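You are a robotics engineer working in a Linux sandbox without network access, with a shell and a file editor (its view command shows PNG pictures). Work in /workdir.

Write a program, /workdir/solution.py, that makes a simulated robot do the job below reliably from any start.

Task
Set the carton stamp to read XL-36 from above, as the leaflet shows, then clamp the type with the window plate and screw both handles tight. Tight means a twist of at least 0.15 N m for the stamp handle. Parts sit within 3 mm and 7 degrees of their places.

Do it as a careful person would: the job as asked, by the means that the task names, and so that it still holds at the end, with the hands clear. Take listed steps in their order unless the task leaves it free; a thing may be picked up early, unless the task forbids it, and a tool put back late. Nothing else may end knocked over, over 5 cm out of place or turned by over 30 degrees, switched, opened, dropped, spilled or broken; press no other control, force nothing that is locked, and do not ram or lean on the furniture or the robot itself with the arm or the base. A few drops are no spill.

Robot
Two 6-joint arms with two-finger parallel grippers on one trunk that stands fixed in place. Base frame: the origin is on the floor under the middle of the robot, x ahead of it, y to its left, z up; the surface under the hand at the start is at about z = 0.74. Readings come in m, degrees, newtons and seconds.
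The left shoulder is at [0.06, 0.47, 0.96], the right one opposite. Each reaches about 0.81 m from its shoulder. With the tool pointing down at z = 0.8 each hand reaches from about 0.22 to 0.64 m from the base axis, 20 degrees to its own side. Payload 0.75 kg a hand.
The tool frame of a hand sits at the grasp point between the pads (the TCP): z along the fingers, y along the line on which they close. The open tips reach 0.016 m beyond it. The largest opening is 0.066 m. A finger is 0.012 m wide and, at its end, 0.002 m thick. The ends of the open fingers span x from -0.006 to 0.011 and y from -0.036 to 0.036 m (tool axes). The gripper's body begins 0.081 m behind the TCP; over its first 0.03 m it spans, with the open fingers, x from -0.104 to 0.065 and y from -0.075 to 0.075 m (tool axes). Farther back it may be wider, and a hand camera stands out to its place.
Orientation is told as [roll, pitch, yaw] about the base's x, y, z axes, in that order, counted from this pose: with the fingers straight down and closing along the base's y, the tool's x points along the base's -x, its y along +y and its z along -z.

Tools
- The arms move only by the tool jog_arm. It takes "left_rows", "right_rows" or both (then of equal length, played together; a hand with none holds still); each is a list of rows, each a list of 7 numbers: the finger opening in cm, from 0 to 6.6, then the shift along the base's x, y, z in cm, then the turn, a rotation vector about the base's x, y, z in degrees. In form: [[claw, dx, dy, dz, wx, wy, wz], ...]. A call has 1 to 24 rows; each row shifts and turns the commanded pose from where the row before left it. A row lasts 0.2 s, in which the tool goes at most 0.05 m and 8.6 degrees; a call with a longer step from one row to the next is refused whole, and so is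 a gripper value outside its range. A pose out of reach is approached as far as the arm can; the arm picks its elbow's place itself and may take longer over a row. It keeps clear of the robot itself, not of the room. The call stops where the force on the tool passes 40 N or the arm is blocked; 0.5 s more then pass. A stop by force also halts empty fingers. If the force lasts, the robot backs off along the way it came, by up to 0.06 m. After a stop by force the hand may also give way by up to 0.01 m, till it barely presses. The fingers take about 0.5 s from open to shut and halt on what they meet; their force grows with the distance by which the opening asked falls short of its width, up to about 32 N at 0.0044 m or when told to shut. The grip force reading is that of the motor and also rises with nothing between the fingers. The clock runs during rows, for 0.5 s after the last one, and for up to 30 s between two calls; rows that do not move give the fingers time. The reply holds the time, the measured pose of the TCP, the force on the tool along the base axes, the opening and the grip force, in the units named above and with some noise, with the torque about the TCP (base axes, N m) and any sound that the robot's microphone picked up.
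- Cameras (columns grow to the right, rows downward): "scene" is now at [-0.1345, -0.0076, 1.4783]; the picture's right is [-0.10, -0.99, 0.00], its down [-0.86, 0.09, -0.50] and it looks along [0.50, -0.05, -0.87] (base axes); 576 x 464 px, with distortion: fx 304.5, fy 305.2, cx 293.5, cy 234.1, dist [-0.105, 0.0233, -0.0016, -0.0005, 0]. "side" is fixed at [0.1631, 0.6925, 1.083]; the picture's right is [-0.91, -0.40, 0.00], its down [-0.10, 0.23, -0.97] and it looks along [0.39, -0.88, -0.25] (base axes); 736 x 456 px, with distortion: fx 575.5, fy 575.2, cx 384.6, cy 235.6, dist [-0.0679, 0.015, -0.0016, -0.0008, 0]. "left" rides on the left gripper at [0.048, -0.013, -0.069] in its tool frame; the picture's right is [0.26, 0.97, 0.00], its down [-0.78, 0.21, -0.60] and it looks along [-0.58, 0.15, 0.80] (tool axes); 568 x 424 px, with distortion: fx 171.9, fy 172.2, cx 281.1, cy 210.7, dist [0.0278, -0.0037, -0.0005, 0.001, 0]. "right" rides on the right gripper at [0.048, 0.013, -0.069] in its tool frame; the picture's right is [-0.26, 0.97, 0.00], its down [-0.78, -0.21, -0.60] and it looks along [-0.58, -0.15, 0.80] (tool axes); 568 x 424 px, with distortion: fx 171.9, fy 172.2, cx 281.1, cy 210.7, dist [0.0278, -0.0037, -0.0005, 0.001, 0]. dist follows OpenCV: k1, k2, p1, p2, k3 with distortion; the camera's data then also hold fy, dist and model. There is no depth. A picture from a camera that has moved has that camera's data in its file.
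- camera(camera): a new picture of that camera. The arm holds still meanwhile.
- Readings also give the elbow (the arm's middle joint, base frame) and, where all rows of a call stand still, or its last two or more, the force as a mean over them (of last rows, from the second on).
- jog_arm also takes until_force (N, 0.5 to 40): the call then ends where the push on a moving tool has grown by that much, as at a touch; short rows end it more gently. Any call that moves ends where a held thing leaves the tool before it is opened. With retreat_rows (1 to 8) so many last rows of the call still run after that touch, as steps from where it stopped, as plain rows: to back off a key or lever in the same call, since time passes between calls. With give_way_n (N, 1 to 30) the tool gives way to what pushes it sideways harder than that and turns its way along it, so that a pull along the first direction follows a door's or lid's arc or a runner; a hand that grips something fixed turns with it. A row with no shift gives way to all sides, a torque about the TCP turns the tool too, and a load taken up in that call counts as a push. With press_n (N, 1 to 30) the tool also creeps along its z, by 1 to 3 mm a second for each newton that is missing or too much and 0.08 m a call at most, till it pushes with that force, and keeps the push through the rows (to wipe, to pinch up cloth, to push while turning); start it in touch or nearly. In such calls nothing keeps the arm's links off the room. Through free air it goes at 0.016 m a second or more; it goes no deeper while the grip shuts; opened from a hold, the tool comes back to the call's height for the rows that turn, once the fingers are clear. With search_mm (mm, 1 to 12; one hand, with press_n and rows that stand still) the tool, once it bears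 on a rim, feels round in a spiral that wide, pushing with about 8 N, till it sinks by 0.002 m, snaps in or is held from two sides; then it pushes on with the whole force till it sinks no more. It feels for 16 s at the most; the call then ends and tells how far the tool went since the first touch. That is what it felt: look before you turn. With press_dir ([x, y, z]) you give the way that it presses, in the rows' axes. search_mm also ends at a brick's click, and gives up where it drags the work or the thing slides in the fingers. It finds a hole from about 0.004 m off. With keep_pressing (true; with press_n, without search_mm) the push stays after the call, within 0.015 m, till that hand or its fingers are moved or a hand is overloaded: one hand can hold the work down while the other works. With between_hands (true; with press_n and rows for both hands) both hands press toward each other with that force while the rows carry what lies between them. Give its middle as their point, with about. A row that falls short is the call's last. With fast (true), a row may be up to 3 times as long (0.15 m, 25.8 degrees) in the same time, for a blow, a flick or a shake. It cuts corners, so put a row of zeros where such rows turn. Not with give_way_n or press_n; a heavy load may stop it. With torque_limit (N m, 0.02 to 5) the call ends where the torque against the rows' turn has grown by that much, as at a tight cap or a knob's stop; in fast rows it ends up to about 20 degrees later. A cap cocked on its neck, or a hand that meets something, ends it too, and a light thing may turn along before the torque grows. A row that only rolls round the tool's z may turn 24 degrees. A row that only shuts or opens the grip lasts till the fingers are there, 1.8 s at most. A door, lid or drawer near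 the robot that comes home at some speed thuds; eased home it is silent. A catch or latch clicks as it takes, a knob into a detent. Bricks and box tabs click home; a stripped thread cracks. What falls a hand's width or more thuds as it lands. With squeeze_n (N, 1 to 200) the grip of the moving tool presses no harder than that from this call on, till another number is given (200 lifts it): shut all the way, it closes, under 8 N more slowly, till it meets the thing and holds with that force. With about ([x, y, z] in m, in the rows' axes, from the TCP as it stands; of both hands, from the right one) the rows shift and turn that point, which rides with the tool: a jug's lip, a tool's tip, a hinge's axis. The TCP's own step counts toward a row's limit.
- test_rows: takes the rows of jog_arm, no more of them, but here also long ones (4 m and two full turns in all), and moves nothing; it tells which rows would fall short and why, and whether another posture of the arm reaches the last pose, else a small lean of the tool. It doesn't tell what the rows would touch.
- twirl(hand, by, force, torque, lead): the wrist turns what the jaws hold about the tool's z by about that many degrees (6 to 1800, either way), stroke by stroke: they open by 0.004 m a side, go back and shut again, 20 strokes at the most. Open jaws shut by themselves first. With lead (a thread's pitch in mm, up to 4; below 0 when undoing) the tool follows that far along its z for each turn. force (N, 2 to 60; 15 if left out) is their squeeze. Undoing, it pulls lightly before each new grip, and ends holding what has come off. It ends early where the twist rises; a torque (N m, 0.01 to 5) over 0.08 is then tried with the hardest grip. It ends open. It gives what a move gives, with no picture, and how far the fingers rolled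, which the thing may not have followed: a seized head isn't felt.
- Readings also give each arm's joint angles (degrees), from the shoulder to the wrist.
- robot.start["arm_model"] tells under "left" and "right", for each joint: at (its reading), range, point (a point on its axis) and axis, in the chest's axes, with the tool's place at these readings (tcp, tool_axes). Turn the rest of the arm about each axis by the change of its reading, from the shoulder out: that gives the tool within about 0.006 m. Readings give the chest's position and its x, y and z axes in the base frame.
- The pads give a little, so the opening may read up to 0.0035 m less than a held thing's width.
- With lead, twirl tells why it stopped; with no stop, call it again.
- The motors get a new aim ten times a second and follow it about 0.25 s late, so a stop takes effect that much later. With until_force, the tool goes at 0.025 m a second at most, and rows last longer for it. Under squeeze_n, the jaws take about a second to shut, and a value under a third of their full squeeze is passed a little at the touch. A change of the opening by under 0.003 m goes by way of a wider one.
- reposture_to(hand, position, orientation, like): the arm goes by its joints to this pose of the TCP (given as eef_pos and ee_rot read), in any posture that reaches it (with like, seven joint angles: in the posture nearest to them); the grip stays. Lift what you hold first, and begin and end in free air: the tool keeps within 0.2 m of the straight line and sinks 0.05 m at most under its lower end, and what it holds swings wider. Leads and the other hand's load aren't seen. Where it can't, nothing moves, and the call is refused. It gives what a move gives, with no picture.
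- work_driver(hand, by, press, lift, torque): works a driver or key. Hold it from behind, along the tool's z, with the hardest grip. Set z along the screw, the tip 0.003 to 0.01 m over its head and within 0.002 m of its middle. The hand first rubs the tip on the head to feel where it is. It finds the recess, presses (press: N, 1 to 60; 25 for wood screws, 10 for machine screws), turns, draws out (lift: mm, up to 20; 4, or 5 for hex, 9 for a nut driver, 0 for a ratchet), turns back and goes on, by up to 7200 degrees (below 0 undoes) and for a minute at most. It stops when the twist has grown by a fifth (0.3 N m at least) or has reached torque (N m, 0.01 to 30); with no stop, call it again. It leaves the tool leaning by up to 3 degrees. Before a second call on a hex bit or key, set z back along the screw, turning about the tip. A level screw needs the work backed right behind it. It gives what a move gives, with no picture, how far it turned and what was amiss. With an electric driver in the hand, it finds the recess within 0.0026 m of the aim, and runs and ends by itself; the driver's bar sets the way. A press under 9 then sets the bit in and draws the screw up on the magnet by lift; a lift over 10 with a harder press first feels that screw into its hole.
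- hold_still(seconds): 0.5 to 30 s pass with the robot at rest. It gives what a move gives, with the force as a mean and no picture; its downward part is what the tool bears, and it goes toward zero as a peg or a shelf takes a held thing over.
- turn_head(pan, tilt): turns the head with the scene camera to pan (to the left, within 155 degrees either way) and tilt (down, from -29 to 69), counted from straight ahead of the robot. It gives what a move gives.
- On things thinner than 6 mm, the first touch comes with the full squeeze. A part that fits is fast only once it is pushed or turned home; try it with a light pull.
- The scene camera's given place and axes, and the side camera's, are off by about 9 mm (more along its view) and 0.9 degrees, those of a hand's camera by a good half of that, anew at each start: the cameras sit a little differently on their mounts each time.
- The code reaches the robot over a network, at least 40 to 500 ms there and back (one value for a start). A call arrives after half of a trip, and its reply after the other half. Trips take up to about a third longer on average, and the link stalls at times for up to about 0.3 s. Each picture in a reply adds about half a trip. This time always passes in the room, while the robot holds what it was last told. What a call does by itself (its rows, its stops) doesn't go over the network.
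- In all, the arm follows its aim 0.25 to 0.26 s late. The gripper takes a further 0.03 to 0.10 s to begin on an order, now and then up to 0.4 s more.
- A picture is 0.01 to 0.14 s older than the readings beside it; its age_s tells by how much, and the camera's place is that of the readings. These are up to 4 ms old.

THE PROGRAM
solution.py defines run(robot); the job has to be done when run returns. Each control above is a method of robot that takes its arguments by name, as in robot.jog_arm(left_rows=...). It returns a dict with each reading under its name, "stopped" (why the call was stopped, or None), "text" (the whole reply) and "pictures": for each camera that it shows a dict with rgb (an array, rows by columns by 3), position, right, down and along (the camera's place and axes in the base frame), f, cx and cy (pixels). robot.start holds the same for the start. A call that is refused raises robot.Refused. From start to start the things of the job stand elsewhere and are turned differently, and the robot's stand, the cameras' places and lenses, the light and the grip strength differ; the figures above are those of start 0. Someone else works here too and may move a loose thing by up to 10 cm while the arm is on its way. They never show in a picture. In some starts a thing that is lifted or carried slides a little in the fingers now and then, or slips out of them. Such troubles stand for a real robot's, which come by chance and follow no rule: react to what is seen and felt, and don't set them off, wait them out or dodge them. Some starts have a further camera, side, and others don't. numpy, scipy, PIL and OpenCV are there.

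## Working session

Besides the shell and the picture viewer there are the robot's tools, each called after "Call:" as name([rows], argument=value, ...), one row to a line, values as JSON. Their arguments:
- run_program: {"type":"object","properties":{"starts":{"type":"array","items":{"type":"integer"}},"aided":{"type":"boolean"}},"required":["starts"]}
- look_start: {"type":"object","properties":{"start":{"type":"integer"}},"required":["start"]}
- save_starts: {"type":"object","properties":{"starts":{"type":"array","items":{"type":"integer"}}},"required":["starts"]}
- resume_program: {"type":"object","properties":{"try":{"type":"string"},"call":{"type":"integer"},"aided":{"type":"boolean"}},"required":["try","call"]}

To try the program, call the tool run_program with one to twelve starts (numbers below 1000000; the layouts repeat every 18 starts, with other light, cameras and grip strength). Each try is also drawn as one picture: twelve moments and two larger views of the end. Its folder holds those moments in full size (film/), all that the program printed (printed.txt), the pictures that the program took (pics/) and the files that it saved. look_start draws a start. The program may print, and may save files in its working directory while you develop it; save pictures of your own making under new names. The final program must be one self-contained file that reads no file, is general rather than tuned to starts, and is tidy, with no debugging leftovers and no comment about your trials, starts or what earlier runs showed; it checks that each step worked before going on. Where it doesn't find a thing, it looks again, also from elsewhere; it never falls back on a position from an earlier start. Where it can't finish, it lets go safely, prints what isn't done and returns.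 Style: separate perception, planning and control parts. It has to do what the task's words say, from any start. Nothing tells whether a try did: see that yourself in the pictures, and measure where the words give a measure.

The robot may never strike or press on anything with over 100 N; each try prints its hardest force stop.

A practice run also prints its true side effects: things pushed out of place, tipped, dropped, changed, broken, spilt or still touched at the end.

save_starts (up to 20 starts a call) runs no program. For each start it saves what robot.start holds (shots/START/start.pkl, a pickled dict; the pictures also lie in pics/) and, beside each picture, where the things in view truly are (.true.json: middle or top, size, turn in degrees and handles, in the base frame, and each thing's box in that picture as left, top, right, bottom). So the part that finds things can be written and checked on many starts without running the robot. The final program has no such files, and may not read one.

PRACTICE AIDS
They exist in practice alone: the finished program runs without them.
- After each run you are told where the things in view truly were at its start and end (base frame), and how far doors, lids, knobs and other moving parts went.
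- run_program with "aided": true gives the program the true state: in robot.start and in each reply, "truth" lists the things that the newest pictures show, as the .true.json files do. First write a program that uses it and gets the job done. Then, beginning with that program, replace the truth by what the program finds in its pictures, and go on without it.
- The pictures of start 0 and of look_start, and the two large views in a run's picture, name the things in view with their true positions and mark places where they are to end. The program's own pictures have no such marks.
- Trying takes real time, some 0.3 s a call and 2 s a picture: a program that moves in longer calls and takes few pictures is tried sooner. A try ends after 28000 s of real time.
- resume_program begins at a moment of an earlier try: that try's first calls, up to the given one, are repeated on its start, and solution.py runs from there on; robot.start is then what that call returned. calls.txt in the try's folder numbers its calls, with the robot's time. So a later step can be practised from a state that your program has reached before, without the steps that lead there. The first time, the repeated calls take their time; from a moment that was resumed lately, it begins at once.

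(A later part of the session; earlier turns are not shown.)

Call:
run_program(starts=[400,401,402,403,404,405,406,407,408,409,410,411], aided=true)

```text
start 400: the program ran to its end; ended at 1166 s after 515 calls; force stops 0; side effects: none; picture: runs/033_start400/film.png
truly, at the start (base frame, m): letter x type middle [0.421, -0.261, 0.767], turned -139.0 degrees; letter l type middle [0.42, -0.081, 0.767], turned 45.0 degrees; dash type middle [0.528, -0.182, 0.767], turned 112.0 degrees; figure three type middle [0.361, 0.217, 0.756], turned -159.0 degrees; figure six type middle [0.414, 0.047, 0.767], turned -83.0 degrees; window plate middle [0.64, -0.09, 0.763], turned -90.0 degrees; stamp handle middle [0.483, -0.309, 0.764], turned -154.0 degrees; stamp handle middle [0.63, -0.253, 0.775], turned -160.0 degrees; figure two type middle [0.455, 0.12, 0.767], turned -90.0 degrees; figure four type middle [0.535, 0.12, 0.767], turned -90.0 degrees; stamp frame middle [0.52, -0.02, 0.775], turned -90.0 degrees; stamp board middle [0.54, -0.02, 0.75], turned -90.0 degrees; letter m type middle [0.615, 0.12, 0.767], turned -90.0 degrees
truly, at the end (base frame, m): letter x type middle [0.524, 0.015, 0.767], turned 89.0 degrees; letter l type middle [0.523, -0.005, 0.767], turned -91.0 degrees; dash type middle [0.523, -0.02, 0.767], turned -91.0 degrees; figure three type middle [0.523, -0.036, 0.767], turned -91.0 degrees; figure six type middle [0.522, -0.056, 0.767], turned -91.0 degrees; window plate middle [0.524, -0.021, 0.785], turned -91.0 degrees; stamp handle middle [0.524, 0.049, 0.812], turned 48.0 degrees; stamp handle middle [0.522, -0.091, 0.812], turned -12.0 degrees; figure two type middle [0.456, 0.12, 0.767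], turned -90.0 degrees
calls 515 sim 1165.5 real 1527 mishaps []

start 401: the program ran to its end; ended at 1115 s after 550 calls; force stops 0; side effects: none; picture: runs/033_start401/film.png
truly, at the start (base frame, m): letter x type middle [0.427, -0.112, 0.767], turned -63.0 degrees; letter l type middle [0.47, 0.242, 0.756], turned -50.0 degrees; dash type middle [0.467, -0.316, 0.746], turned 37.0 degrees; figure three type middle [0.397, 0.138, 0.767], turned -105.0 degrees; figure six type middle [0.41, 0.058, 0.767], turned 68.0 degrees; window plate middle [0.64, -0.09, 0.763], turned -90.0 degrees; stamp handle middle [0.539, -0.255, 0.775], turned 134.0 degrees; stamp handle middle [0.365, -0.121, 0.764], turned 25.0 degrees; figure two type middle [0.455, 0.12, 0.767], turned -90.0 degrees; stamp frame middle [0.52, -0.02, 0.775], turned -90.0 degrees; figure four type middle [0.535, 0.12, 0.767], turned -90.0 degrees; stamp board middle [0.54, -0.02, 0.75], turned -90.0 degrees; letter m type middle [0.615, 0.12, 0.767], turned -90.0 degrees
truly, at the end (base frame, m): letter x type middle [0.511, 0.013, 0.767], turned 77.0 degrees; letter l type middle [0.506, -0.006, 0.767], turned -103.0 degrees; dash type middle [0.503, -0.021, 0.767], turned 77.0 degrees; figure three type middle [0.499, -0.037, 0.767], turned -103.0 degrees; figure six type middle [0.494, -0.056, 0.767], turned -103.0 degrees; window plate middle [0.503, -0.022, 0.785], turned -103.0 degrees; stamp handle middle [0.518, 0.046, 0.812], turned 144.0 degrees; stamp handle middle [0.486, -0.09, 0.812], turned -137.0 degrees; figure two type middle [0.456, 0.12, 0.767], turned -90.0 degrees
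calls 550 sim 1114.8 real 1463 mishaps []

start 402: the program ran to its end; ended at 1335 s after 597 calls; force stops 0; side effects: none; picture: runs/033_start402/film.png
truly, at the start (base frame, m): letter x type middle [0.582, -0.024, 0.767], turned 140.0 degrees; letter l type middle [0.591, 0.275, 0.756], turned -175.0 degrees; dash type middle [0.495, -0.28, 0.756], turned -93.0 degrees; figure three type middle [0.366, 0.222, 0.756], turned 89.0 degrees; figure six type middle [0.403, 0.096, 0.767], turned 34.0 degrees; window plate middle [0.64, -0.09, 0.763], turned -90.0 degrees; stamp handle middle [0.399, -0.054, 0.775], turned -159.0 degrees; stamp handle middle [0.362, -0.238, 0.764], turned -4.0 degrees; figure two type middle [0.455, 0.12, 0.767], turned -90.0 degrees; figure four type middle [0.535, 0.12, 0.767], turned -90.0 degrees; stamp frame middle [0.52, -0.02, 0.775], turned -90.0 degrees; stamp board middle [0.54, -0.02, 0.75], turned -90.0 degrees; letter m type middle [0.615, 0.12, 0.767], turned -90.0 degrees
truly, at the end (base frame, m): letter x type middle [0.52, 0.017, 0.767], turned 89.0 degrees; letter l type middle [0.52, -0.003, 0.767], turned -91.0 degrees; dash type middle [0.52, -0.018, 0.767], turned -91.0 degrees; figure three type middle [0.52, -0.034, 0.767], turned -91.0 degrees; figure six type middle [0.519, -0.054, 0.767], turned -91.0 degrees; window plate middle [0.52, -0.02, 0.785], turned -91.0 degrees; stamp handle middle [0.519, -0.089, 0.812], turned 44.0 degrees; stamp handle middle [0.52, 0.051, 0.812], turned 136.0 degrees; figure two type middle [0.456, 0.12, 0.767], turned -90.0 degrees
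calls 597 sim 1334.5 real 1722 mishaps ['mishap the X sits badly in the fingers']

start 403: the program ran to its end; ended at 1503 s after 603 calls; force stops 0; side effects: none; picture: runs/033_start403/film.png
truly, at the start (base frame, m): letter x type middle [0.587, -0.139, 0.767], turned -35.0 degrees; letter l type middle [0.356, -0.084, 0.756], turned -123.0 degrees; dash type middle [0.623, -0.355, 0.746], turned -9.0 degrees; figure three type middle [0.486, 0.226, 0.756], turned 115.0 degrees; figure six type middle [0.386, 0.042, 0.767], turned -141.0 degrees; window plate middle [0.64, -0.14, 0.763], turned -90.0 degrees; stamp handle middle [0.419, -0.17, 0.775], turned 161.0 degrees; stamp handle middle [0.254, -0.329, 0.755], turned 109.0 degrees; figure two type middle [0.455, 0.07, 0.767], turned -90.0 degrees; figure four type middle [0.535, 0.07, 0.767], turned -90.0 degrees; stamp frame middle [0.52, -0.07, 0.775], turned -90.0 degrees; stamp board middle [0.54, -0.07, 0.75], turned -90.0 degrees; letter m type middle [0.615, 0.07, 0.767], turned -90.0 degrees
truly, at the end (base frame, m): letter x type middle [0.52, -0.033, 0.767], turned -91.0 degrees; letter l type middle [0.52, -0.053, 0.767], turned -91.0 degrees; dash type middle [0.519, -0.068, 0.767], turned -91.0 degrees; figure three type middle [0.519, -0.084, 0.767], turned -91.0 degrees; figure six type middle [0.519, -0.104, 0.767], turned -91.0 degrees; window plate middle [0.52, -0.068, 0.785], turned -91.0 degrees; stamp handle middle [0.52, 0.001, 0.812], turned -145.0 degrees; stamp handle middle [0.518, -0.139, 0.812], turned 137.0 degrees
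calls 603 sim 1502.7 real 1800 mishaps ['mishap the handle sits badly in the fingers']

start 404: the program ran to its end; ended at 1440 s after 628 calls; force stops 0; side effects: none; picture: runs/033_start404/film.png
truly, at the start (base frame, m): letter x type middle [0.345, -0.116, 0.754], turned -109.0 degrees; letter l type middle [0.647, 0.268, 0.749], turned 173.0 degrees; dash type middle [0.394, -0.217, 0.767], turned 136.0 degrees; figure three type middle [0.666, 0.04, 0.767], turned 170.0 degrees; figure six type middle [0.576, 0.198, 0.767], turned 120.0 degrees; window plate middle [0.64, -0.09, 0.763], turned -90.0 degrees; stamp handle middle [0.429, 0.01, 0.775], turned -40.0 degrees; stamp handle middle [0.44, -0.286, 0.764], turned 55.0 degrees; figure two type middle [0.455, 0.12, 0.767], turned -90.0 degrees; stamp frame middle [0.52, -0.02, 0.775], turned -90.0 degrees; figure four type middle [0.535, 0.12, 0.767], turned -90.0 degrees; stamp board middle [0.54, -0.02, 0.75], turned -90.0 degrees; letter m type middle [0.615, 0.12, 0.767], turned -90.0 degrees
truly, at the end (base frame, m): letter x type middle [0.516, 0.018, 0.767], turned -92.0 degrees; letter l type middle [0.515, -0.002, 0.767], turned -92.0 degrees; dash type middle [0.515, -0.017, 0.767], turned 88.0 degrees; figure three type middle [0.514, -0.033, 0.767], turned -92.0 degrees; figure six type middle [0.513, -0.053, 0.767], turned -92.0 degrees; window plate middle [0.515, -0.019, 0.785], turned -92.0 degrees; stamp handle middle [0.512, -0.088, 0.812], turned 87.0 degrees; stamp handle middle [0.517, 0.052, 0.812], turned 99.0 degrees; figure two type middle [0.456, 0.121, 0.767], turned -90.0 degrees
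calls 628 sim 1439.7 real 1778 mishaps []

start 405: the program ran to its end; ended at 1273 s after 578 calls; force stops 0; side effects: none; picture: runs/033_start405/film.png
truly, at the start (base frame, m): letter x type middle [0.502, -0.18, 0.767], turned -14.0 degrees; letter l type middle [0.641, 0.053, 0.767], turned -176.0 degrees; dash type middle [0.444, -0.284, 0.756], turned -158.0 degrees; figure three type middle [0.552, 0.223, 0.767], turned -147.0 degrees; figure six type middle [0.405, 0.245, 0.756], turned 157.0 degrees; window plate middle [0.64, -0.09, 0.763], turned -90.0 degrees; stamp handle middle [0.389, -0.098, 0.775], turned 121.0 degrees; stamp handle middle [0.426, -0.177, 0.775], turned -32.0 degrees; figure two type middle [0.455, 0.12, 0.767], turned -90.0 degrees; stamp frame middle [0.52, -0.02, 0.775], turned -90.0 degrees; stamp board middle [0.54, -0.02, 0.75], turned -90.0 degrees; figure four type middle [0.535, 0.12, 0.767], turned -90.0 degrees
truly, at the end (base frame, m): letter x type middle [0.521, 0.017, 0.767], turned 89.0 degrees; letter l type middle [0.52, -0.003, 0.767], turned -91.0 degrees; dash type middle [0.52, -0.018, 0.767], turned 89.0 degrees; figure three type middle [0.52, -0.034, 0.767], turned -91.0 degrees; figure six type middle [0.519, -0.054, 0.767], turned -91.0 degrees; window plate middle [0.52, -0.019, 0.785], turned -91.0 degrees; stamp handle middle [0.518, -0.089, 0.812], turned 161.0 degrees; stamp handle middle [0.521, 0.051, 0.812], turned 14.0 degrees; figure two type middle [0.456, 0.12, 0.767], turned -90.0 degrees
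calls 578 sim 1273.0 real 1608 mishaps []

start 406: the program ran to its end; ended at 1308 s after 652 calls; force stops 0; side effects: none; picture: runs/033_start406/film.png
truly, at the start (base frame, m): letter x type middle [0.39, -0.16, 0.767], turned 85.0 degrees; letter l type middle [0.456, 0.272, 0.749], turned 22.0 degrees; dash type middle [0.62, 0.051, 0.767], turned -6.0 degrees; figure three type middle [0.458, 0.026, 0.767], turned -47.0 degrees; figure six type middle [0.421, -0.079, 0.767], turned -62.0 degrees; window plate middle [0.64, -0.09, 0.763], turned -90.0 degrees; stamp handle middle [0.472, -0.316, 0.764], turned -30.0 degrees; stamp handle middle [0.574, -0.291, 0.764], turned 68.0 degrees; figure two type middle [0.455, 0.12, 0.767], turned -90.0 degrees; figure four type middle [0.535, 0.12, 0.767], turned -90.0 degrees; stamp frame middle [0.52, -0.02, 0.775], turned -90.0 degrees; stamp board middle [0.54, -0.02, 0.75], turned -90.0 degrees; letter m type middle [0.615, 0.12, 0.767], turned -90.0 degrees
truly, at the end (base frame, m): letter x type middle [0.521, 0.017, 0.767], turned 90.0 degrees; letter l type middle [0.521, -0.003, 0.767], turned -90.0 degrees; dash type middle [0.521, -0.018, 0.767], turned -91.0 degrees; figure three type middle [0.521, -0.034, 0.767], turned -91.0 degrees; figure six type middle [0.521, -0.054, 0.767], turned -91.0 degrees; window plate middle [0.522, -0.019, 0.785], turned -91.0 degrees; stamp handle middle [0.522, 0.051, 0.812], turned 70.0 degrees; stamp handle middle [0.52, -0.089, 0.812], turned -54.0 degrees; figure two type middle [0.456, 0.12, 0.767], turned -90.0 degrees
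calls 652 sim 1307.9 real 1769 mishaps ['mishap the handle sits badly in the fingers']

start 407: the program ran to its end; ended at 1248 s after 589 calls; force stops 0; side effects: none; picture: runs/033_start407/film.png
truly, at the start (base frame, m): letter x type middle [0.481, -0.25, 0.767], turned 61.0 degrees; letter l type middle [0.471, 0.216, 0.767], turned 71.0 degrees; dash type middle [0.365, 0.069, 0.756], turned -93.0 degrees; figure three type middle [0.557, 0.222, 0.767], turned -68.0 degrees; figure six type middle [0.412, 0.172, 0.767], turned -136.0 degrees; window plate middle [0.64, -0.09, 0.763], turned -90.0 degrees; stamp handle middle [0.366, -0.217, 0.764], turned -6.0 degrees; stamp handle middle [0.427, -0.061, 0.775], turned 156.0 degrees; figure two type middle [0.455, 0.12, 0.767], turned -90.0 degrees; figure four type middle [0.535, 0.12, 0.767], turned -90.0 degrees; stamp frame middle [0.52, -0.02, 0.775], turned -90.0 degrees; stamp board middle [0.54, -0.02, 0.75], turned -90.0 degrees; letter m type middle [0.615, 0.12, 0.767], turned -90.0 degrees
truly, at the end (base frame, m): letter x type middle [0.52, 0.016, 0.767], turned -90.0 degrees; letter l type middle [0.52, -0.004, 0.767], turned -90.0 degrees; dash type middle [0.52, -0.019, 0.767], turned -90.0 degrees; figure three type middle [0.52, -0.035, 0.767], turned -90.0 degrees; figure six type middle [0.52, -0.055, 0.767], turned -91.0 degrees; window plate middle [0.521, -0.02, 0.785], turned -91.0 degrees; stamp handle middle [0.521, 0.05, 0.812], turned 61.0 degrees; stamp handle middle [0.52, -0.09, 0.812], turned -145.0 degrees; figure two type middle [0.456, 0.12, 0.767], turned -90.0 degrees
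calls 589 sim 1247.7 real 1647 mishaps []

start 408: the program ran to its end; ended at 1079 s after 521 calls; force stops 0; side effects: none; picture: runs/033_start408/film.png
truly, at the start (base frame, m): letter x type middle [0.365, -0.121, 0.756], turned 149.0 degrees; letter l type middle [0.449, -0.04, 0.767], turned 103.0 degrees; dash type middle [0.555, -0.14, 0.767], turned -139.0 degrees; figure three type middle [0.383, 0.061, 0.767], turned 178.0 degrees; figure six type middle [0.442, 0.249, 0.756], turned 93.0 degrees; window plate middle [0.64, -0.09, 0.763], turned -90.0 degrees; stamp handle middle [0.425, 0.01, 0.775], turned 78.0 degrees; stamp handle middle [0.582, -0.382, 0.755], turned 28.0 degrees; figure two type middle [0.455, 0.12, 0.767], turned -90.0 degrees; figure four type middle [0.535, 0.12, 0.767], turned -90.0 degrees; stamp frame middle [0.52, -0.02, 0.775], turned -90.0 degrees; stamp board middle [0.54, -0.02, 0.75], turned -90.0 degrees; letter m type middle [0.615, 0.12, 0.767], turned -90.0 degrees
truly, at the end (base frame, m): letter x type middle [0.522, 0.015, 0.767], turned 88.0 degrees; letter l type middle [0.522, -0.005, 0.767], turned -92.0 degrees; dash type middle [0.521, -0.021, 0.767], turned -92.0 degrees; figure three type middle [0.521, -0.037, 0.767], turned -92.0 degrees; figure six type middle [0.52, -0.057, 0.767], turned -92.0 degrees; window plate middle [0.522, -0.022, 0.785], turned -92.0 degrees; stamp handle middle [0.523, 0.049, 0.812], turned -35.0 degrees; stamp handle middle [0.519, -0.091, 0.812], turned -160.0 degrees; figure two type middle [0.456, 0.12, 0.767], turned -90.0 degrees
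calls 521 sim 1078.7 real 1438 mishaps []

start 409: the program ran to its end; ended at 1300 s after 592 calls; force stops 0; side effects: none; picture: runs/033_start409/film.png
truly, at the start (base frame, m): letter x type middle [0.35, -0.172, 0.754], turned 114.0 degrees; letter l type middle [0.42, 0.205, 0.756], turned 28.0 degrees; dash type middle [0.577, -0.309, 0.767], turned 59.0 degrees; figure three type middle [0.363, 0.135, 0.756], turned -105.0 degrees; figure six type middle [0.389, 0.076, 0.767], turned -55.0 degrees; window plate middle [0.64, -0.14, 0.763], turned -90.0 degrees; stamp handle middle [0.424, -0.026, 0.775], turned -14.0 degrees; stamp handle middle [0.44, -0.163, 0.775], turned -72.0 degrees; figure two type middle [0.455, 0.07, 0.767], turned -90.0 degrees; figure four type middle [0.535, 0.07, 0.767], turned -90.0 degrees; stamp frame middle [0.52, -0.07, 0.775], turned -90.0 degrees; stamp board middle [0.54, -0.07, 0.75], turned -90.0 degrees; letter m type middle [0.615, 0.07, 0.767], turned -90.0 degrees
truly, at the end (base frame, m): letter x type middle [0.523, -0.035, 0.767], turned 87.0 degrees; letter l type middle [0.522, -0.055, 0.767], turned -93.0 degrees; dash type middle [0.521, -0.07, 0.767], turned 87.0 degrees; figure three type middle [0.52, -0.086, 0.767], turned -93.0 degrees; figure six type middle [0.519, -0.106, 0.767], turned -93.0 degrees; window plate middle [0.521, -0.07, 0.785], turned -93.0 degrees; stamp handle middle [0.524, -0.001, 0.812], turned -92.0 degrees; stamp handle middle [0.517, -0.141, 0.812], turned -98.0 degrees
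calls 592 sim 1299.5 real 1736 mishaps []

start 410: the program ran to its end; ended at 1410 s after 639 calls; force stops 0; side effects: none; picture: runs/033_start410/film.png
truly, at the start (base frame, m): letter x type middle [0.516, -0.313, 0.756], turned 90.0 degrees; letter l type middle [0.608, 0.059, 0.767], turned -93.0 degrees; dash type middle [0.415, -0.059, 0.767], turned -126.0 degrees; figure three type middle [0.359, 0.103, 0.756], turned -86.0 degrees; figure six type middle [0.463, 0.255, 0.754], turned 172.0 degrees; window plate middle [0.64, -0.09, 0.763], turned -90.0 degrees; stamp handle middle [0.461, 0.05, 0.775], turned -87.0 degrees; stamp handle middle [0.39, -0.293, 0.764], turned 124.0 degrees; figure two type middle [0.455, 0.12, 0.767], turned -90.0 degrees; stamp frame middle [0.52, -0.02, 0.775], turned -90.0 degrees; stamp board middle [0.54, -0.02, 0.75], turned -90.0 degrees; figure four type middle [0.535, 0.12, 0.767], turned -90.0 degrees
truly, at the end (base frame, m): letter x type middle [0.522, 0.017, 0.767], turned -90.0 degrees; letter l type middle [0.522, -0.003, 0.767], turned -90.0 degrees; dash type middle [0.522, -0.019, 0.767], turned -90.0 degrees; figure three type middle [0.522, -0.035, 0.767], turned -90.0 degrees; figure six type middle [0.521, -0.055, 0.767], turned -91.0 degrees; window plate middle [0.522, -0.019, 0.785], turned -90.0 degrees; stamp handle middle [0.521, -0.09, 0.812], turned 35.0 degrees; stamp handle middle [0.522, 0.05, 0.812], turned -141.0 degrees; figure two type middle [0.456, 0.12, 0.767], turned -90.0 degrees
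calls 639 sim 1410.2 real 1824 mishaps ['mishap the fingers missed the 6', 'mishap the handle sits badly in the fingers', 'mishap the right arm stopped: stopped in row 12 (right hand']

start 411: the program ran to its end; ended at 1206 s after 550 calls; force stops 0; side effects: none; picture: runs/033_start411/film.png
truly, at the start (base frame, m): letter x type middle [0.517, -0.262, 0.767], turned 116.0 degrees; letter l type middle [0.684, 0.25, 0.756], turned 6.0 degrees; dash type middle [0.476, -0.312, 0.756], turned -111.0 degrees; figure three type middle [0.58, -0.034, 0.767], turned 168.0 degrees; figure six type middle [0.486, 0.214, 0.767], turned -161.0 degrees; window plate middle [0.64, -0.09, 0.763], turned -90.0 degrees; stamp handle middle [0.262, -0.113, 0.755], turned 86.0 degrees; stamp handle middle [0.383, -0.23, 0.775], turned -33.0 degrees; figure two type middle [0.455, 0.12, 0.767], turned -90.0 degrees; figure four type middle [0.535, 0.12, 0.767], turned -90.0 degrees; stamp frame middle [0.52, -0.02, 0.775], turned -90.0 degrees; stamp board middle [0.54, -0.02, 0.75], turned -90.0 degrees; letter m type middle [0.615, 0.12, 0.767], turned -90.0 degrees
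truly, at the end (base frame, m): letter x type middle [0.521, 0.015, 0.767], turned 88.0 degrees; letter l type middle [0.521, -0.005, 0.767], turned -92.0 degrees; dash type middle [0.52, -0.021, 0.767], turned -92.0 degrees; figure three type middle [0.52, -0.037, 0.767], turned -92.0 degrees; figure six type middle [0.519, -0.056, 0.767], turned -92.0 degrees; window plate middle [0.521, -0.022, 0.785], turned -92.0 degrees; stamp handle middle [0.518, -0.091, 0.812], turned 35.0 degrees; stamp handle middle [0.522, 0.049, 0.812], turned -172.0 degrees; figure two type middle [0.456, 0.12, 0.767], turned -90.0 degrees
calls 550 sim 1206.0 real 1647 mishaps []
```

View /workdir/runs/033_start401/film.png

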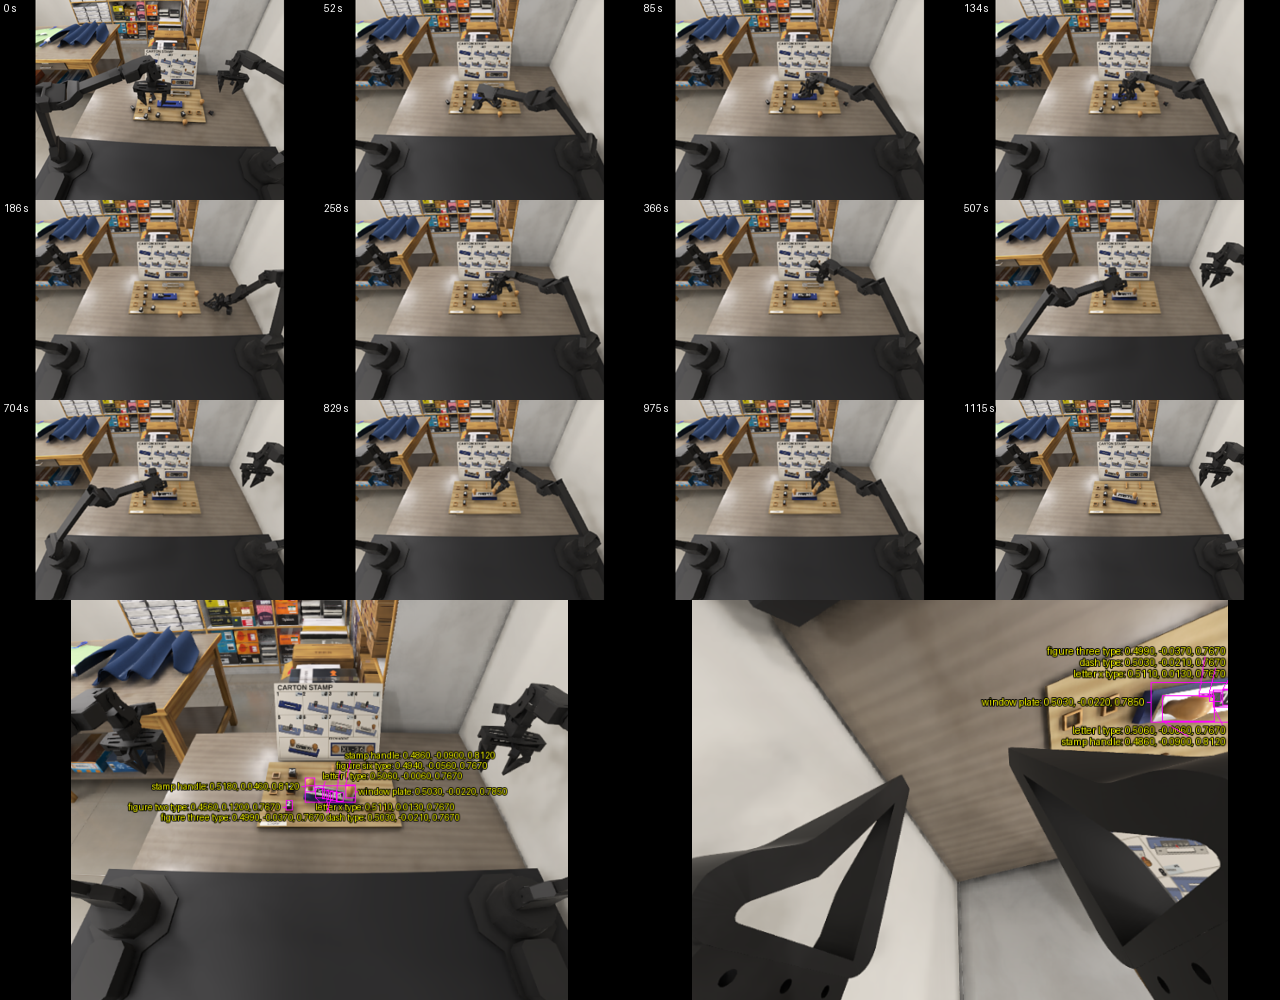

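```bash
cd /workdir; cat tmp/w4.py; python tmp/w4.py 033_start401 | cut -c1-200 | tail -40; ls runs/033_start401/film; cat runs/033_start401/printed.txt | tail -5 | cut -c1-400
```

```text
import sys,glob; sys.path.insert(0,'/workdir/dev')
from dbg import *
np.set_printoptions(precision=1)
# believed against true frame, at each view where either changes by >0.8
for d in [d for p in sys.argv[1:] for d in sorted(glob.glob(f'/workdir/runs/{p}*'))]:
    r=d.split('/')[-1]; st,V=views(r+'/'); y0=[t for t in st['truth'] if t['name']=='stamp board'][0]['centre'][1]; O=np.array([.52,y0,.751])
    steps=[(int(l.split()[0]),l.split(None,3)[3].strip()) for l in open(d+'/trace.txt') if ' step ' in l]
    lb=lt=np.zeros(3); out=[]
    for i,v in enumerate(V):
        t=[t for t in v.truth or [] if t['name']=='stamp frame']; G=v.d['frame']
        b=np.r_[G[:2,3]/MM,np.degrees(np.arctan2(G[1,0],G[0,0]))]; T=np.r_[(t[0]['centre'][:2]-O[:2])/MM,t[0]['yaw']+90] if t else lt
        s=[s for n,s in steps if n<v.d['n']][-1]
        if s.startswith('screw') and len(sys.argv)>2: break
        if abs(b-lb).max()>.8 or abs(T-lt).max()>1.1: out.append(f"{i}{s.split()[0][:3]}{s.split()[-1][0]} b{b[0]:.1f},{b[1]:.1f},{b[2]:.1f} t{T[0]:.0f},{T[1]:.0f},{T[2]:.0f} |"); lb,lt=b,T
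    print(r[4:],*out)
start401 82scrd b1.1,0.3,-0.0 t1,0,0 | 98scrs b0.8,0.5,-0.9 t1,0,-1 | 100scrt b0.8,0.5,-0.9 t-17,-2,-13 | 101scrt b-18.2,-1.2,-13.0 t-17,-1,-13 |
00_0s.png
01_52s.png
02_85s.png
03_134s.png
04_186s.png
05_258s.png
06_366s.png
07_507s.png
08_704s.png
09_829s.png
10_975s.png
11_1115s.png
calls 550 sim 1114.8 real 1463 mishaps []
```

```bash
cd /workdir; sed -n '/right handle snug/,$p' runs/033_start401/trace.txt | cut -c1-150
```

```text
 453   939 step screwing the right handle snug
 456   942 look 95 r True [-0.4 -0.5  0.1 -0.   0.   0.1]
 459   948 turn 14.0 z 37.26 twist -0.06 30.6 [ 0.7  0.4 -1.8  0.   0.3  0.1]
 460   950 turn 14.0 z 37.22 twist -0.15 30.6 [ 0.7 -0.1 -1.8  0.   0.3 -0.4]
 461   952 turn 14.0 z 37.18 twist -0.19 30.6 [ 1.   0.1 -1.7  0.2  0.2 -0.6]
 462   953 turn 14.0 z 37.14 twist -0.17 30.6 [ 1.3 -0.  -1.6  0.1  0.2 -0.2]
 463   955 turn 14.0 z 37.11 twist -0.17 30.6 [ 1.5 -0.5 -1.7  0.1  0.1 -0.1]
 464   957 turn 14.0 z 37.07 twist -0.18 30.6 [ 1.8 -0.4 -1.7  0.1  0.1 -0.2]
 465   959 turn 14.0 z 37.03 twist -0.10 30.6 [ 0.1 -0.7 -1.3  0.2  0.1 -0.5]
 466   960 turn 14.0 z 36.99 twist -0.17 30.6 [ 0.2 -0.8 -1.3  0.2  0.2 -0.3]
 467   962 turn 14.0 z 36.95 twist -0.11 30.6 [-0.1 -0.8 -1.3  0.2 -0.  -0.7]
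 468   964 turn 14.0 z 36.91 twist -0.12 30.6 [ 0.  -0.9 -1.3  0.2  0.1 -0.7]
 469   966 turn 14.0 z 36.87 twist -0.09 30.6 [-0.4 -1.1 -1.4  0.1 -0.  -0.4]
 472   972 frame 0.41/130 0.81/262 [-0.8 -0.2 -0.4]
 472   972 look 96 r True [ 0.2 -0.2  0.1 -0.   0.   0.1]
 476   978 turn 14.0 z 36.83 twist -0.17 30.6 [ 0.5 -0.7 -0.8  0.2  0.2 -0.9]
 477   980 turn 14.0 z 36.79 twist -0.25 30.6 [ 0.6 -0.7 -1.1  0.2  0.3 -1. ]
 478   982 turn 14.0 z 36.76 twist -0.18 30.6 [ 0.6 -0.7 -0.8  0.3  0.1 -0.5]
 479   984 turn 14.0 z 36.72 twist -0.15 30.6 [ 0.6 -0.9 -1.   0.5 -0.1 -0.5]
 480   986 turn 14.0 z 36.68 twist -0.17 30.6 [ 0.5 -0.9 -0.8  0.4 -0.3 -0.4]
 481   988 turn 14.0 z 36.64 twist -0.11 30.6 [ 1.  -0.8 -0.8  0.1 -0.2 -0.2]
 482   989 turn 14.0 z 36.60 twist -0.04 30.6 [ 1.  -0.6 -0.6  0.2 -0.4  0.2]
 483   991 turn 14.0 z 36.56 twist -0.03 30.6 [ 0.6 -0.6 -0.6  0.  -0.3  0.5]
 484   993 turn 14.0 z 36.52 twist -0.03 30.6 [ 0.5 -0.3 -0.5 -0.1 -0.3  0.5]
 485   995 turn 14.0 z 36.50 twist 0.19 30.6 [ 0.5 -0.3 -0.6 -0.3  0.1  1.3]
 486   996 turn 14.0 z 36.50 twist 0.34 30.6 [ 0.5 -0.3 -0.9 -0.7  0.1  1.9]
 488   999 step screwing the left handle snug
 492  1009 frame 0.84/369 0.83/366 [-0.   0.3  0.3]
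 492  1009 look 97 l True [-0.5 -0.1  0.1  0.   0.1  0. ]
 496  1016 turn 14.0 z 37.26 twist -0.20 29.8 [-0.4 -0.1 -0.6 -0.  -0.1 -0. ]
 497  1018 turn 14.0 z 37.22 twist -0.17 29.8 [-0.4 -0.  -0.8  0.   0.1  0.1]
 498  1020 turn 14.0 z 37.18 twist -0.14 29.8 [ 0.  -0.1 -0.5 -0.1  0.   0.1]
 499  1022 turn 14.0 z 37.14 twist -0.16 29.8 [ 0.3  0.1 -0.7 -0.2 -0.1  0.5]
 500  1024 turn 14.0 z 37.11 twist -0.15 29.8 [ 0.5  0.1 -0.3 -0.1  0.   0.3]
 501  1025 turn 14.0 z 37.07 twist -0.02 29.8 [ 0.9  0.2 -0.2 -0.2  0.2  0.2]
 502  1027 turn 14.0 z 37.03 twist 0.06 29.8 [ 0.6 -0.  -0.1 -0.1  0.2  0.6]
 503  1029 turn 14.0 z 36.99 twist -0.00 29.8 [ 0.7 -0.2 -0.2  0.2  0.   0.5]
 506  1035 frame 0.61/345 0.71/403 [ 0.5  0.4 -0.5]
 506  1035 look 98 l True [-0.4 -0.3  0.2 -0.  -0.   0.1]
 509  1040 turn 14.0 z 36.95 twist -0.12 30.3 [ 0.8 -0.7  1.  -0.3 -0.4 -0.1]
 510  1042 turn 14.0 z 36.91 twist -0.05 30.4 [ 0.7 -1.   0.9 -0.5 -0.3 -0. ]
 511  1044 turn 14.0 z 36.87 twist -0.02 30.4 [ 0.8 -1.   1.1 -0.6 -0.4  0.1]
 512  1045 turn 14.0 z 36.83 twist -0.04 30.4 [ 0.6 -1.6  1.1 -0.7 -0.2  0.3]
 513  1047 turn 14.0 z 36.79 twist 0.02 30.4 [ 0.3 -1.6  1.2 -0.6  0.1  0.4]
 514  1049 turn 14.0 z 36.76 twist 0.07 30.4 [ 0.4 -2.   1.3 -0.5  0.2  0.7]
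 515  1051 turn 14.0 z 36.72 twist 0.40 30.4 [ 0.3 -2.7  1.3 -0.6  0.9  1.6]
 517  1055 step screwing the left handle tight
 520  1060 frame 0.67/240 0.71/252 [0.1 0.  0.7]
 520  1060 look 99 l True [-0.5  0.1  0.   0.   0.1  0.1]
 523  1066 turn 7.0 z 36.70 twist 0.20 30.0 [-0.1 -1.8  0.8 -0.8 -0.3  0.7]
 524  1068 turn 7.0 z 36.68 twist 0.09 30.0 [-2.  -4.2  1.1 -1.1 -0.2  0.4]
 527  1071 frame 0.11/56 0.33/137 [-12.6  -3.   -7.6]
 527  1071 look 100 l True [-0.6 -0.3  0.2 -0.  -0.   0.1]
 530  1075 turn 7.0 z 36.66 twist 0.32 29.6 [ 0.8 -2.7  1.1 -1.3 -0.5  1.2]
 531  1077 turn 7.0 z 36.64 twist 0.38 29.8 [ 0.3 -3.2  0.9 -1.4 -0.2  2. ]
 533  1080 step screwing the right handle tight
 537  1092 frame 0.20/88 0.67/355 [-19.   -1.7 -12.1]
 537  1092 look 101 r True [-0.2 -0.3  0.4 -0.   0.   0.1]
 541  1100 turn 7.0 z 36.50 twist 0.34 30.6 [ 0.2  0.9 -0.5  0.  -1.   2.3]
 542  1102 turn 7.0 z 36.50 twist 0.03 30.0 [-0.   3.  -0.3  0.3 -0.6  0.7]
 543  1103 turn 7.0 z 36.50 twist 0.33 29.8 [ 0.3  1.9 -0.3  0.1 -1.1  2.2]
 544  1105 turn 7.0 z 36.50 twist 0.53 30.2 [ 0.1  1.  -0.4 -0.3 -1.5  3.2]
```

```bash
cd /workdir; for r in runs/033*; do python tmp/w4.py $(basename $r) | cut -c1-420; done; cat tmp/t2.py
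```

```text
start400 67scrd b0.5,-0.1,-0.8 t1,0,0 | 83scrd b1.5,-0.2,-0.6 t3,-1,-1 |
start401 82scrd b1.1,0.3,-0.0 t1,0,0 | 98scrs b0.8,0.5,-0.9 t1,0,-1 | 100scrt b0.8,0.5,-0.9 t-17,-2,-13 | 101scrt b-18.2,-1.2,-13.0 t-17,-1,-13 |
start402 96scrs b-1.0,-0.2,-0.4 t-1,0,-1 | 97scrs b-0.7,0.9,-0.8 t0,1,-1 |
start403 76scrd b-1.2,0.7,-0.2 t-1,0,0 | 108scrt b-1.8,1.5,-0.8 t-1,1,0 |
start404 98scrd b-1.2,0.9,0.9 t-1,1,1 | 115scrd b-0.5,1.8,1.2 t-1,2,1 | 125scrs b-0.2,3.2,1.8 t0,3,2 | 127scrt b-5.1,1.4,-2.3 t-5,2,-2 |
start405 94scrs b-0.6,0.9,-0.7 t0,1,-1 |
start406 83fith b0.5,1.1,-0.1 t0,1,0 |
start407 87scrd b-1.0,0.2,0.0 t-1,0,0 | 100scrt b0.5,-0.1,-0.3 t0,0,0 |
start408 78scrd b0.7,-0.4,-0.5 t2,-1,-1 |
start409 94scrs b-0.6,-0.2,-1.3 t0,-1,-1 | 98scrt b0.7,-1.1,-2.1 t2,-1,-2 |
start410 116scrs b0.5,0.2,-0.2 t2,0,0 |
start411 97scrs b-0.5,-0.7,-0.9 t0,-1,-1 | 98scrs b-0.6,-0.7,-2.1 t0,-1,-1 | 99scrt b0.2,-0.8,-1.0 t0,-1,-1 | 100scrt b0.3,-1.5,-2.4 t0,-1,-2 |
import sys,glob; sys.path.insert(0,'/workdir/dev')
from dbg import *
run=sys.argv[1]; st,log=load(run+'/'); log=[l for l in log if 'refused' not in l[2]]; y0=round(float(sys.argv[2]),2) if len(sys.argv)>2 else [t for t in st['truth'] if t['name']=='stamp board'][0]['centre'][1]
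on=False
for line in open(f'/workdir/runs/{run}/trace.txt'):
    l=line.split()
    if len(l)<3: continue
    if l[2]=='step':
        on=on or 'screwing' in l or 'setting' in l and 'stamp' in l; 
        if on: print('\n',l[5],l[-1],end=': '); down=l[-1]=='down'
    if not on: continue
    if l[2]=='turn' and not down: print(l[7],end=' ')
    if l[2]=='look':
        T=log[int(l[0])-1][2].get('truth') or []; H=sorted([t for t in T if t['name']=='stamp handle'],key=lambda t:-t['centre'][1]); F=[t for t in T if t['name']=='stamp frame']
        if F: print('['+' '.join('%.0f'%((t['yaw']-F[0]['yaw'])%360) for t in H)+' F%.0f,%.0f,%.0f]'%((F[0]['centre'][0]-.52)*1e3,(F[0]['centre'][1]-y0)*1e3,F[0]['yaw']+90),end=' ')
    if l[2] in('off','drag','mishap'): print('\n  ',*l[2:],end=' ')
print()
```

```bash
cd /workdir; python tmp/t2.py 033 | cut -c1-260
```

```text
Traceback (most recent call last):
  File "/workdir/tmp/t2.py", line 3, in <module>
    run=sys.argv[1]; st,log=load(run+'/'); log=[l for l in log if 'refused' not in l[2]]; y0=round(float(sys.argv[2]),2) if len(sys.argv)>2 else [t for t in st['truth'] if t['name']=='stamp board'][0]['centre'][1]
                            ~~~~^^^^^^^^^
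  File "/workdir/dev/dbg.py", line 19, in load
    f=open(glob.glob(f'/workdir/runs/{run.rstrip("/")}{"" if run.endswith("/") else "*"}/log.pkl')[0],'rb'); out=[]
           ~~~~~~~~~~~~~~~~~~~~~~~~~~~~~~~~~~~~~~~~~~~~~~~~~~~~~~~~~~~~~~~~~~~~~~~~~~~~~~~~~~~~~~~^^^
IndexError: list index out of range
```

```bash
cd /workdir; for r in runs/033*; do echo -n $(basename $r | cut -c10-); python tmp/t2.py $(basename $r) | grep -v " down" | sed 's/ 0\./ ./g; s/-0\./-./g' | cut -c1-260; done | grep -v '^$'
```

```text
400
 right snug: [13 328 F3,0,0] -.06 -.02 -.13 -.20 -.15 -.09 -.16 -.07 -.18 -.01 -.09 [13 180 F3,0,0] -.10 -.04 -.02 -.12 -.07 -.04 .06 .27 
 left snug: [14 81 F2,-1,-1] -.07 -.13 -.12 -.14 -.06 .06 .02 -.10 -.06 [253 81 F3,-1,-1] -.01 .06 .09 -.04 .07 -.04 .11 -.00 .26 
 left tight: [139 81 F3,-1,-1] .26 -.07 .29 .38 
 right tight: [139 81 F3,-1,-1] .31 .15 .18 .39 .31 
401
 right snug: [91 272 F2,0,0] -.06 -.15 -.19 -.17 -.17 -.18 -.10 -.17 -.11 -.12 -.09 [91 117 F1,0,0] -.17 -.25 -.18 -.15 -.17 -.11 -.04 -.03 -.03 .19 .34 
 left snug: [91 326 F1,0,0] -.20 -.17 -.14 -.16 -.15 -.02 .06 -.00 [341 328 F1,0,-1] -.12 -.05 -.02 -.04 .02 .07 .40 
 left tight: [248 327 F1,0,-1] .20 .09 [247 327 F-17,-2,-13] .32 .38 
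 right tight: [248 327 F-17,-1,-13] .34 .03 .33 .53 
402
 right snug: [72 83 F0,0,0] -.08 -.09 -.14 -.06 -.13 -.15 -.13 -.04 -.14 -.11 -.12 [73 288 F-1,0,-1] -.17 -.11 -.07 -.09 -.13 -.15 -.11 -.06 -.05 .16 .27 
 left snug: [73 135 F0,1,-1] -.20 -.11 -.09 -.14 -.16 -.04 -.09 -.01 -.05 [305 136 F-1,1,0] -.00 .05 -.11 -.06 .10 .27 
 left tight: [227 136 F-1,1,0] .31 .05 .20 .43 
 right tight: [227 136 F-1,1,-1] .49 .32 
403
 right snug: [229 94 F-1,1,0] .01 .04 -.04 .04 -.03 -.02 -.05 .00 .00 .05 .00 .02 .03 .05 .07 .14 
 left snug: [228 232 F-1,1,0] -.09 -.12 -.12 -.19 -.07 -.17 -.15 [132 232 F-1,1,0] -.13 -.17 -.21 -.11 -.20 -.05 -.02 [38 232 F-1,1,0] -.13 -.03 -.17 -.09 -.01 .05 .12 [311 232 F-1,1,0] .29 
 left tight: [305 232 F-1,1,0] .06 .29 .22 .16 -.07 .15 .29 .14 -.03 .10 .36 
 right tight: [306 233 F-1,1,-1] .50 .41 
404
 right snug: [41 80 F0,2,2] -.17 -.18 -.20 -.20 -.15 -.09 -.10 -.10 -.13 -.08 [41 300 F0,3,2] -.13 -.11 -.11 -.12 -.13 -.00 -.01 .08 .19 
 left snug: [41 180 F0,3,2] -.11 -.04 -.05 -.12 -.07 -.05 -.10 -.12 .06 [274 180 F0,3,2] -.09 -.06 -.13 -.10 -.11 .05 .47 
 left tight: [191 180 F0,3,2] .46 .40 
 right tight: [191 181 F-5,2,-2] .23 .52 
405
 right snug: [313 106 F1,1,0] .03 -.10 -.16 -.12 -.15 -.16 -.14 -.00 -.15 -.06 [313 325 F0,0,-1] -.14 -.12 -.01 .00 .00 .22 
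 left snug: [313 252 F0,0,-1] -.05 -.01 -.04 -.08 -.08 -.08 -.08 -.03 -.10 [188 255 F0,1,-1] -.03 -.05 -.08 -.10 -.14 .13 .32 
 left tight: [105 255 F0,1,-1] .37 .13 .18 .46 
 right tight: [105 254 F0,1,-1] .33 .19 .11 .36 .41 
406
 right snug: [15 299 F1,0,-1] -.06 -.16 -.20 -.08 -.17 -.17 -.07 -.15 -.07 .10 -.03 [15 145 F1,0,-1] -.03 -.01 -.04 -.05 .02 -.04 .10 .06 [15 47 F1,0,-1] .25 
 left snug: [15 36 F1,0,-1] -.09 -.09 -.09 -.16 -.14 -.04 -.00 .08 -.00 [249 38 F1,1,0] -.11 -.09 -.06 -.11 -.04 .02 .27 
 left tight: [161 38 F1,1,0] .22 .15 -.03 .18 .25 .18 -.12 -.01 .22 .11 .01 .09 .25 .20 
 right tight: [160 38 F1,1,0] .25 .23 .11 -.08 .14 .27 .24 .09 .06 .31 .21 
407
 right snug: [359 282 F0,0,0] -.10 .03 -.03 -.06 -.10 -.13 .00 -.06 -.02 -.00 -.07 [359 130 F0,0,0] -.11 -.18 -.12 -.14 -.14 -.19 -.17 -.05 -.06 -.07 .00 [359 339 F0,0,0] .04 .03 .19 
 left snug: [359 306 F0,0,0] -.16 -.22 -.24 -.12 -.26 .03 .06 -.05 -.08 [236 307 F0,0,0] -.14 -.20 -.04 -.02 .02 .03 .25 
 left tight: [152 307 F0,0,0] .22 .48 
 right tight: [151 306 F0,0,0] .10 .42 .42 
408
 right snug: [269 180 F2,0,0] -.18 -.25 -.22 -.21 -.18 -.21 -.18 -.18 -.08 -.19 -.09 [269 31 F2,-1,-1] .01 -.03 -.08 -.14 .01 .02 .12 .22 
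 left snug: [269 292 F2,-1,-1] -.12 -.12 .03 -.19 .00 .10 .02 .11 [159 292 F2,-1,-1] -.09 -.01 .09 -.06 .04 .15 .12 
 left tight: [62 292 F2,-1,-1] .22 .52 
 right tight: [57 292 F2,-1,-1] .36 .13 .29 .42 
409
 right snug: [256 244 F1,0,0] .01 .02 -.00 -.05 -.07 .02 -.06 -.03 .00 -.03 .01 -.06 -.00 .06 .01 .06 .08 .13 
 left snug: [256 356 F0,-1,-1] -.11 -.15 -.13 -.08 -.04 -.06 [175 356 F0,-1,-1] -.17 -.11 -.12 -.06 -.05 -.07 [96 356 F0,-1,-1] -.12 -.00 .01 .02 .07 .29 
 left tight: [23 356 F1,-1,-1] .12 .31 .07 -.04 .23 .33 .27 .14 .15 [2 356 F2,-1,-2] -.03 .04 .25 
 right tight: [1 356 F1,-1,-2] .28 .09 .24 .40 
410
 right snug: [162 29 F1,0,0] -.09 -.13 -.18 -.19 -.19 -.12 -.02 .01 -.03 -.09 -.00 [162 239 F1,0,0] .00 -.00 -.07 -.07 -.07 -.02 -.07 .13 .26 
 left snug: [162 126 F1,0,0] -.14 -.08 -.04 -.11 -.10 -.11 .00 -.02 -.02 [36 129 F2,0,0] -.12 -.03 -.03 -.12 -.12 .10 .28 
 left tight: [309 129 F1,1,0] .39 .20 .02 .18 .45 
 right tight: [309 129 F1,0,0] .48 .46 
411
 right snug: [133 29 F1,0,0] -.12 -.17 -.15 -.12 -.11 -.08 -.04 -.07 -.16 -.07 -.10 [133 239 F1,0,0] -.08 -.06 .03 -.08 -.01 -.04 -.03 .10 .15 
 left snug: [133 126 F0,-1,-1] -.17 -.06 -.21 -.13 -.09 -.12 .03 -.07 -.05 [7 129 F0,-1,-1] -.01 -.03 -.11 -.17 -.05 .07 .32 
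 left tight: [279 128 F0,-1,-1] .42 .14 -.13 .15 .48 
 right tight: [280 129 F0,-1,-2] .38 .35 
```

```bash
cd /workdir; for s in 402 403 406 410; do echo == $s; grep -B7 " mishap " runs/033_start$s/trace.txt | cut -c1-230; done; cat tmp/h1.py
```

```text
== 402
  22    60 look 1 l True [ 0.5 -1.8  0.8  0.  -0.1  0.1]
  26    68 at grasp [ 0.4 -0.2 -1.6  0.2  0.7 -0.1]
  27    69 gripped 30.8 32.0
  30    75 look 2 l True [ 0.2 -0.4 -0.3 -0.   0.1  0.1]
  30    75 held X 1.00/39 1.00/39 [-0.9  0.4 -0.4 -0.2 -0.5  0.1] False
  32    78 look 3 l True [ 0.1  0.3  0.2  0.  -0.   0. ]
  32    78 held X 0.70/22 1.00/33 [ 1.2 -0.4 -5.3  0.4 -4.9  0.4] True
  32    78 mishap the X sits badly in the fingers
== 403
 226   526 look 53 r True [-0.   0.2  0.  -0.   0.1  0. ]
 226   526 move handle right True [-101.2  -99.8   24.5] True [ 0. 70. 43.]
 228   531 look 54 r True [ 0.1 -0.2  0.2  0.   0.1  0.1]
 230   538 at grasp [-0.5  0.3 -0.4  0.2 -0.   0.3]
 231   539 gripped 29.9 32.0
 234   546 look 55 r True [-0.4  0.5 -0.3 -0.  -0.1 -0.2]
 234   546 held handle 0.95/38 0.95/38 [ 1.8  0.3  0.4 -0.4 -0.   0.2] False
 234   546 mishap the handle sits badly in the fingers
== 406
 293   535 look 65 r True [-0.1 -0.4 -0.1  0.  -0.   0.1]
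 293   535 held handle 0.92/43 0.92/43 [ 1.  -0.2  0.   0.1  0.1 -0.1] False
 293   535 foot -1.2
 296   540 aligned [-0.2  0.1 -1.2  0.2 -0.7  0.4]
 297   542 lowered [ 2.6  0.5 -1.8 -0.1 -0.1 -0. ]
 298   542 look 66 r True [-0.2 -0.3 -0.   0.  -0.   0. ]
 298   542 held handle 0.87/42 0.87/42 [ 1.3 -0.2 -0.2  0.2  2.  -0.1] False
 298   542 mishap the handle sits badly in the fingers
== 410
 180   366 held 6 0.74/36 0.74/36 [-0.6 -0.5 -0.5  0.1 -0.4 -0.2] False
 182   372 set down [ 0.8 -1.1  0.1 -0.1  0.1  0.3]
 186   379 look 41 l True [-0.4 -0.1 -0.  -0.   0.   0. ]
 186   379 move 6 right True [-184.6  117.9    4.9] True [  0.  -35.1   0. ]
 191   393 look 42 r True [-0.1 -0.1  0.1 -0.   0.1 -0. ]
 194   400 at grasp [-0.2 -1.1  0.7 -0.3  0.5  0.4]
 195   401 gripped 0.0 32.0
 195   401 mishap the fingers missed the 6
--
 258   507 look 57 r True [-0.3 -0.5  0.1  0.  -0.  -0. ]
 258   507 move handle left True [-59.   69.9  24.6] True [ 0. 70. 43.]
 262   521 look 58 l True [-0.2 -0.4 -0.1  0.  -0.   0.1]
 266   529 at grasp [ 0.3  0.6 -1.1  0.2 -0.6  0.2]
 267   530 gripped 30.4 32.0
 270   535 look 59 l True [-0.  -0.  -0.4  0.  -0.1 -0.1]
 270   535 held handle 0.94/43 0.94/43 [ 1.9 -0.7  0.8 -0.1  0.6  0. ] False
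 270   535 mishap the handle sits badly in the fingers
--
 307   606 seated handle 0.94/68 [-0.1  0.4 -0.1 -0.2 -0.2 -0. ]
 307   606 step fitting the right handle
 309   609 look 69 r True [-0.1 -0.2  0.4  0.1 -0.   0. ]
 309   609 move handle right True [-185.1   73.6   13.6] True [  0. -70.  43.]
 311   613 look 70 r True [-0.3  0.2 -0.3 -0.  -0.1 -0. ]
 314   620 at grasp [ 0.9 -0.2 -0.4 -0.  -0.5 -0.1]
 315   621 gripped 30.1 32.0
 317   627 mishap the right arm stopped: stopped in row 12 (right hand): the held thing left the tool; the commanded pose is now the measured one
import sys,glob; sys.path.insert(0,'/workdir/dev')
from dbg import *
np.set_printoptions(precision=1)
INV={v:k for k,v in NAMES.items()}
# held estimate (before this view's measurement) against truth
for run in sys.argv[1:]:
  for d in sorted(glob.glob(f'/workdir/runs/{run}*')):
    r=d.split('/')[-1]; st,V=views(r+'/'); y0=[t for t in st['truth'] if t['name']=='stamp board'][0]['centre'][1]; O=np.array([.52,y0,.751]); out=[]; fr=[]
    for i,v in enumerate(V):
        t=[t for t in v.truth or [] if t['name']=='stamp frame']
        if t:
            e=np.r_[(v.d['frame'][:2,3]+O[:2]-t[0]['centre'][:2])/MM,np.degrees(np.arctan2(v.d['frame'][1,0],v.d['frame'][0,0]))-t[0]['yaw']-90]
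            if abs(e).max()>1.6: fr.append(i)
        if not v.d['held']: continue
        n,p=v.d['held']; s=SH[n]; c=carry(p,s.centre)+O
        T=[t for t in v.truth if shape_of(t['name']) is s and (t['name'] in NAMES or 'plate' in t['name'] or 'handle' in t['name'])]
        if not T: continue
        t=min(T,key=lambda t:np.linalg.norm(t['centre']-c)); e=(c-t['centre'])/MM
        if np.linalg.norm(e)>2.2: out.append(f"{i}{n[0]}{e}")
    print(r,'frame off:',fr,'held off:',*out)
```

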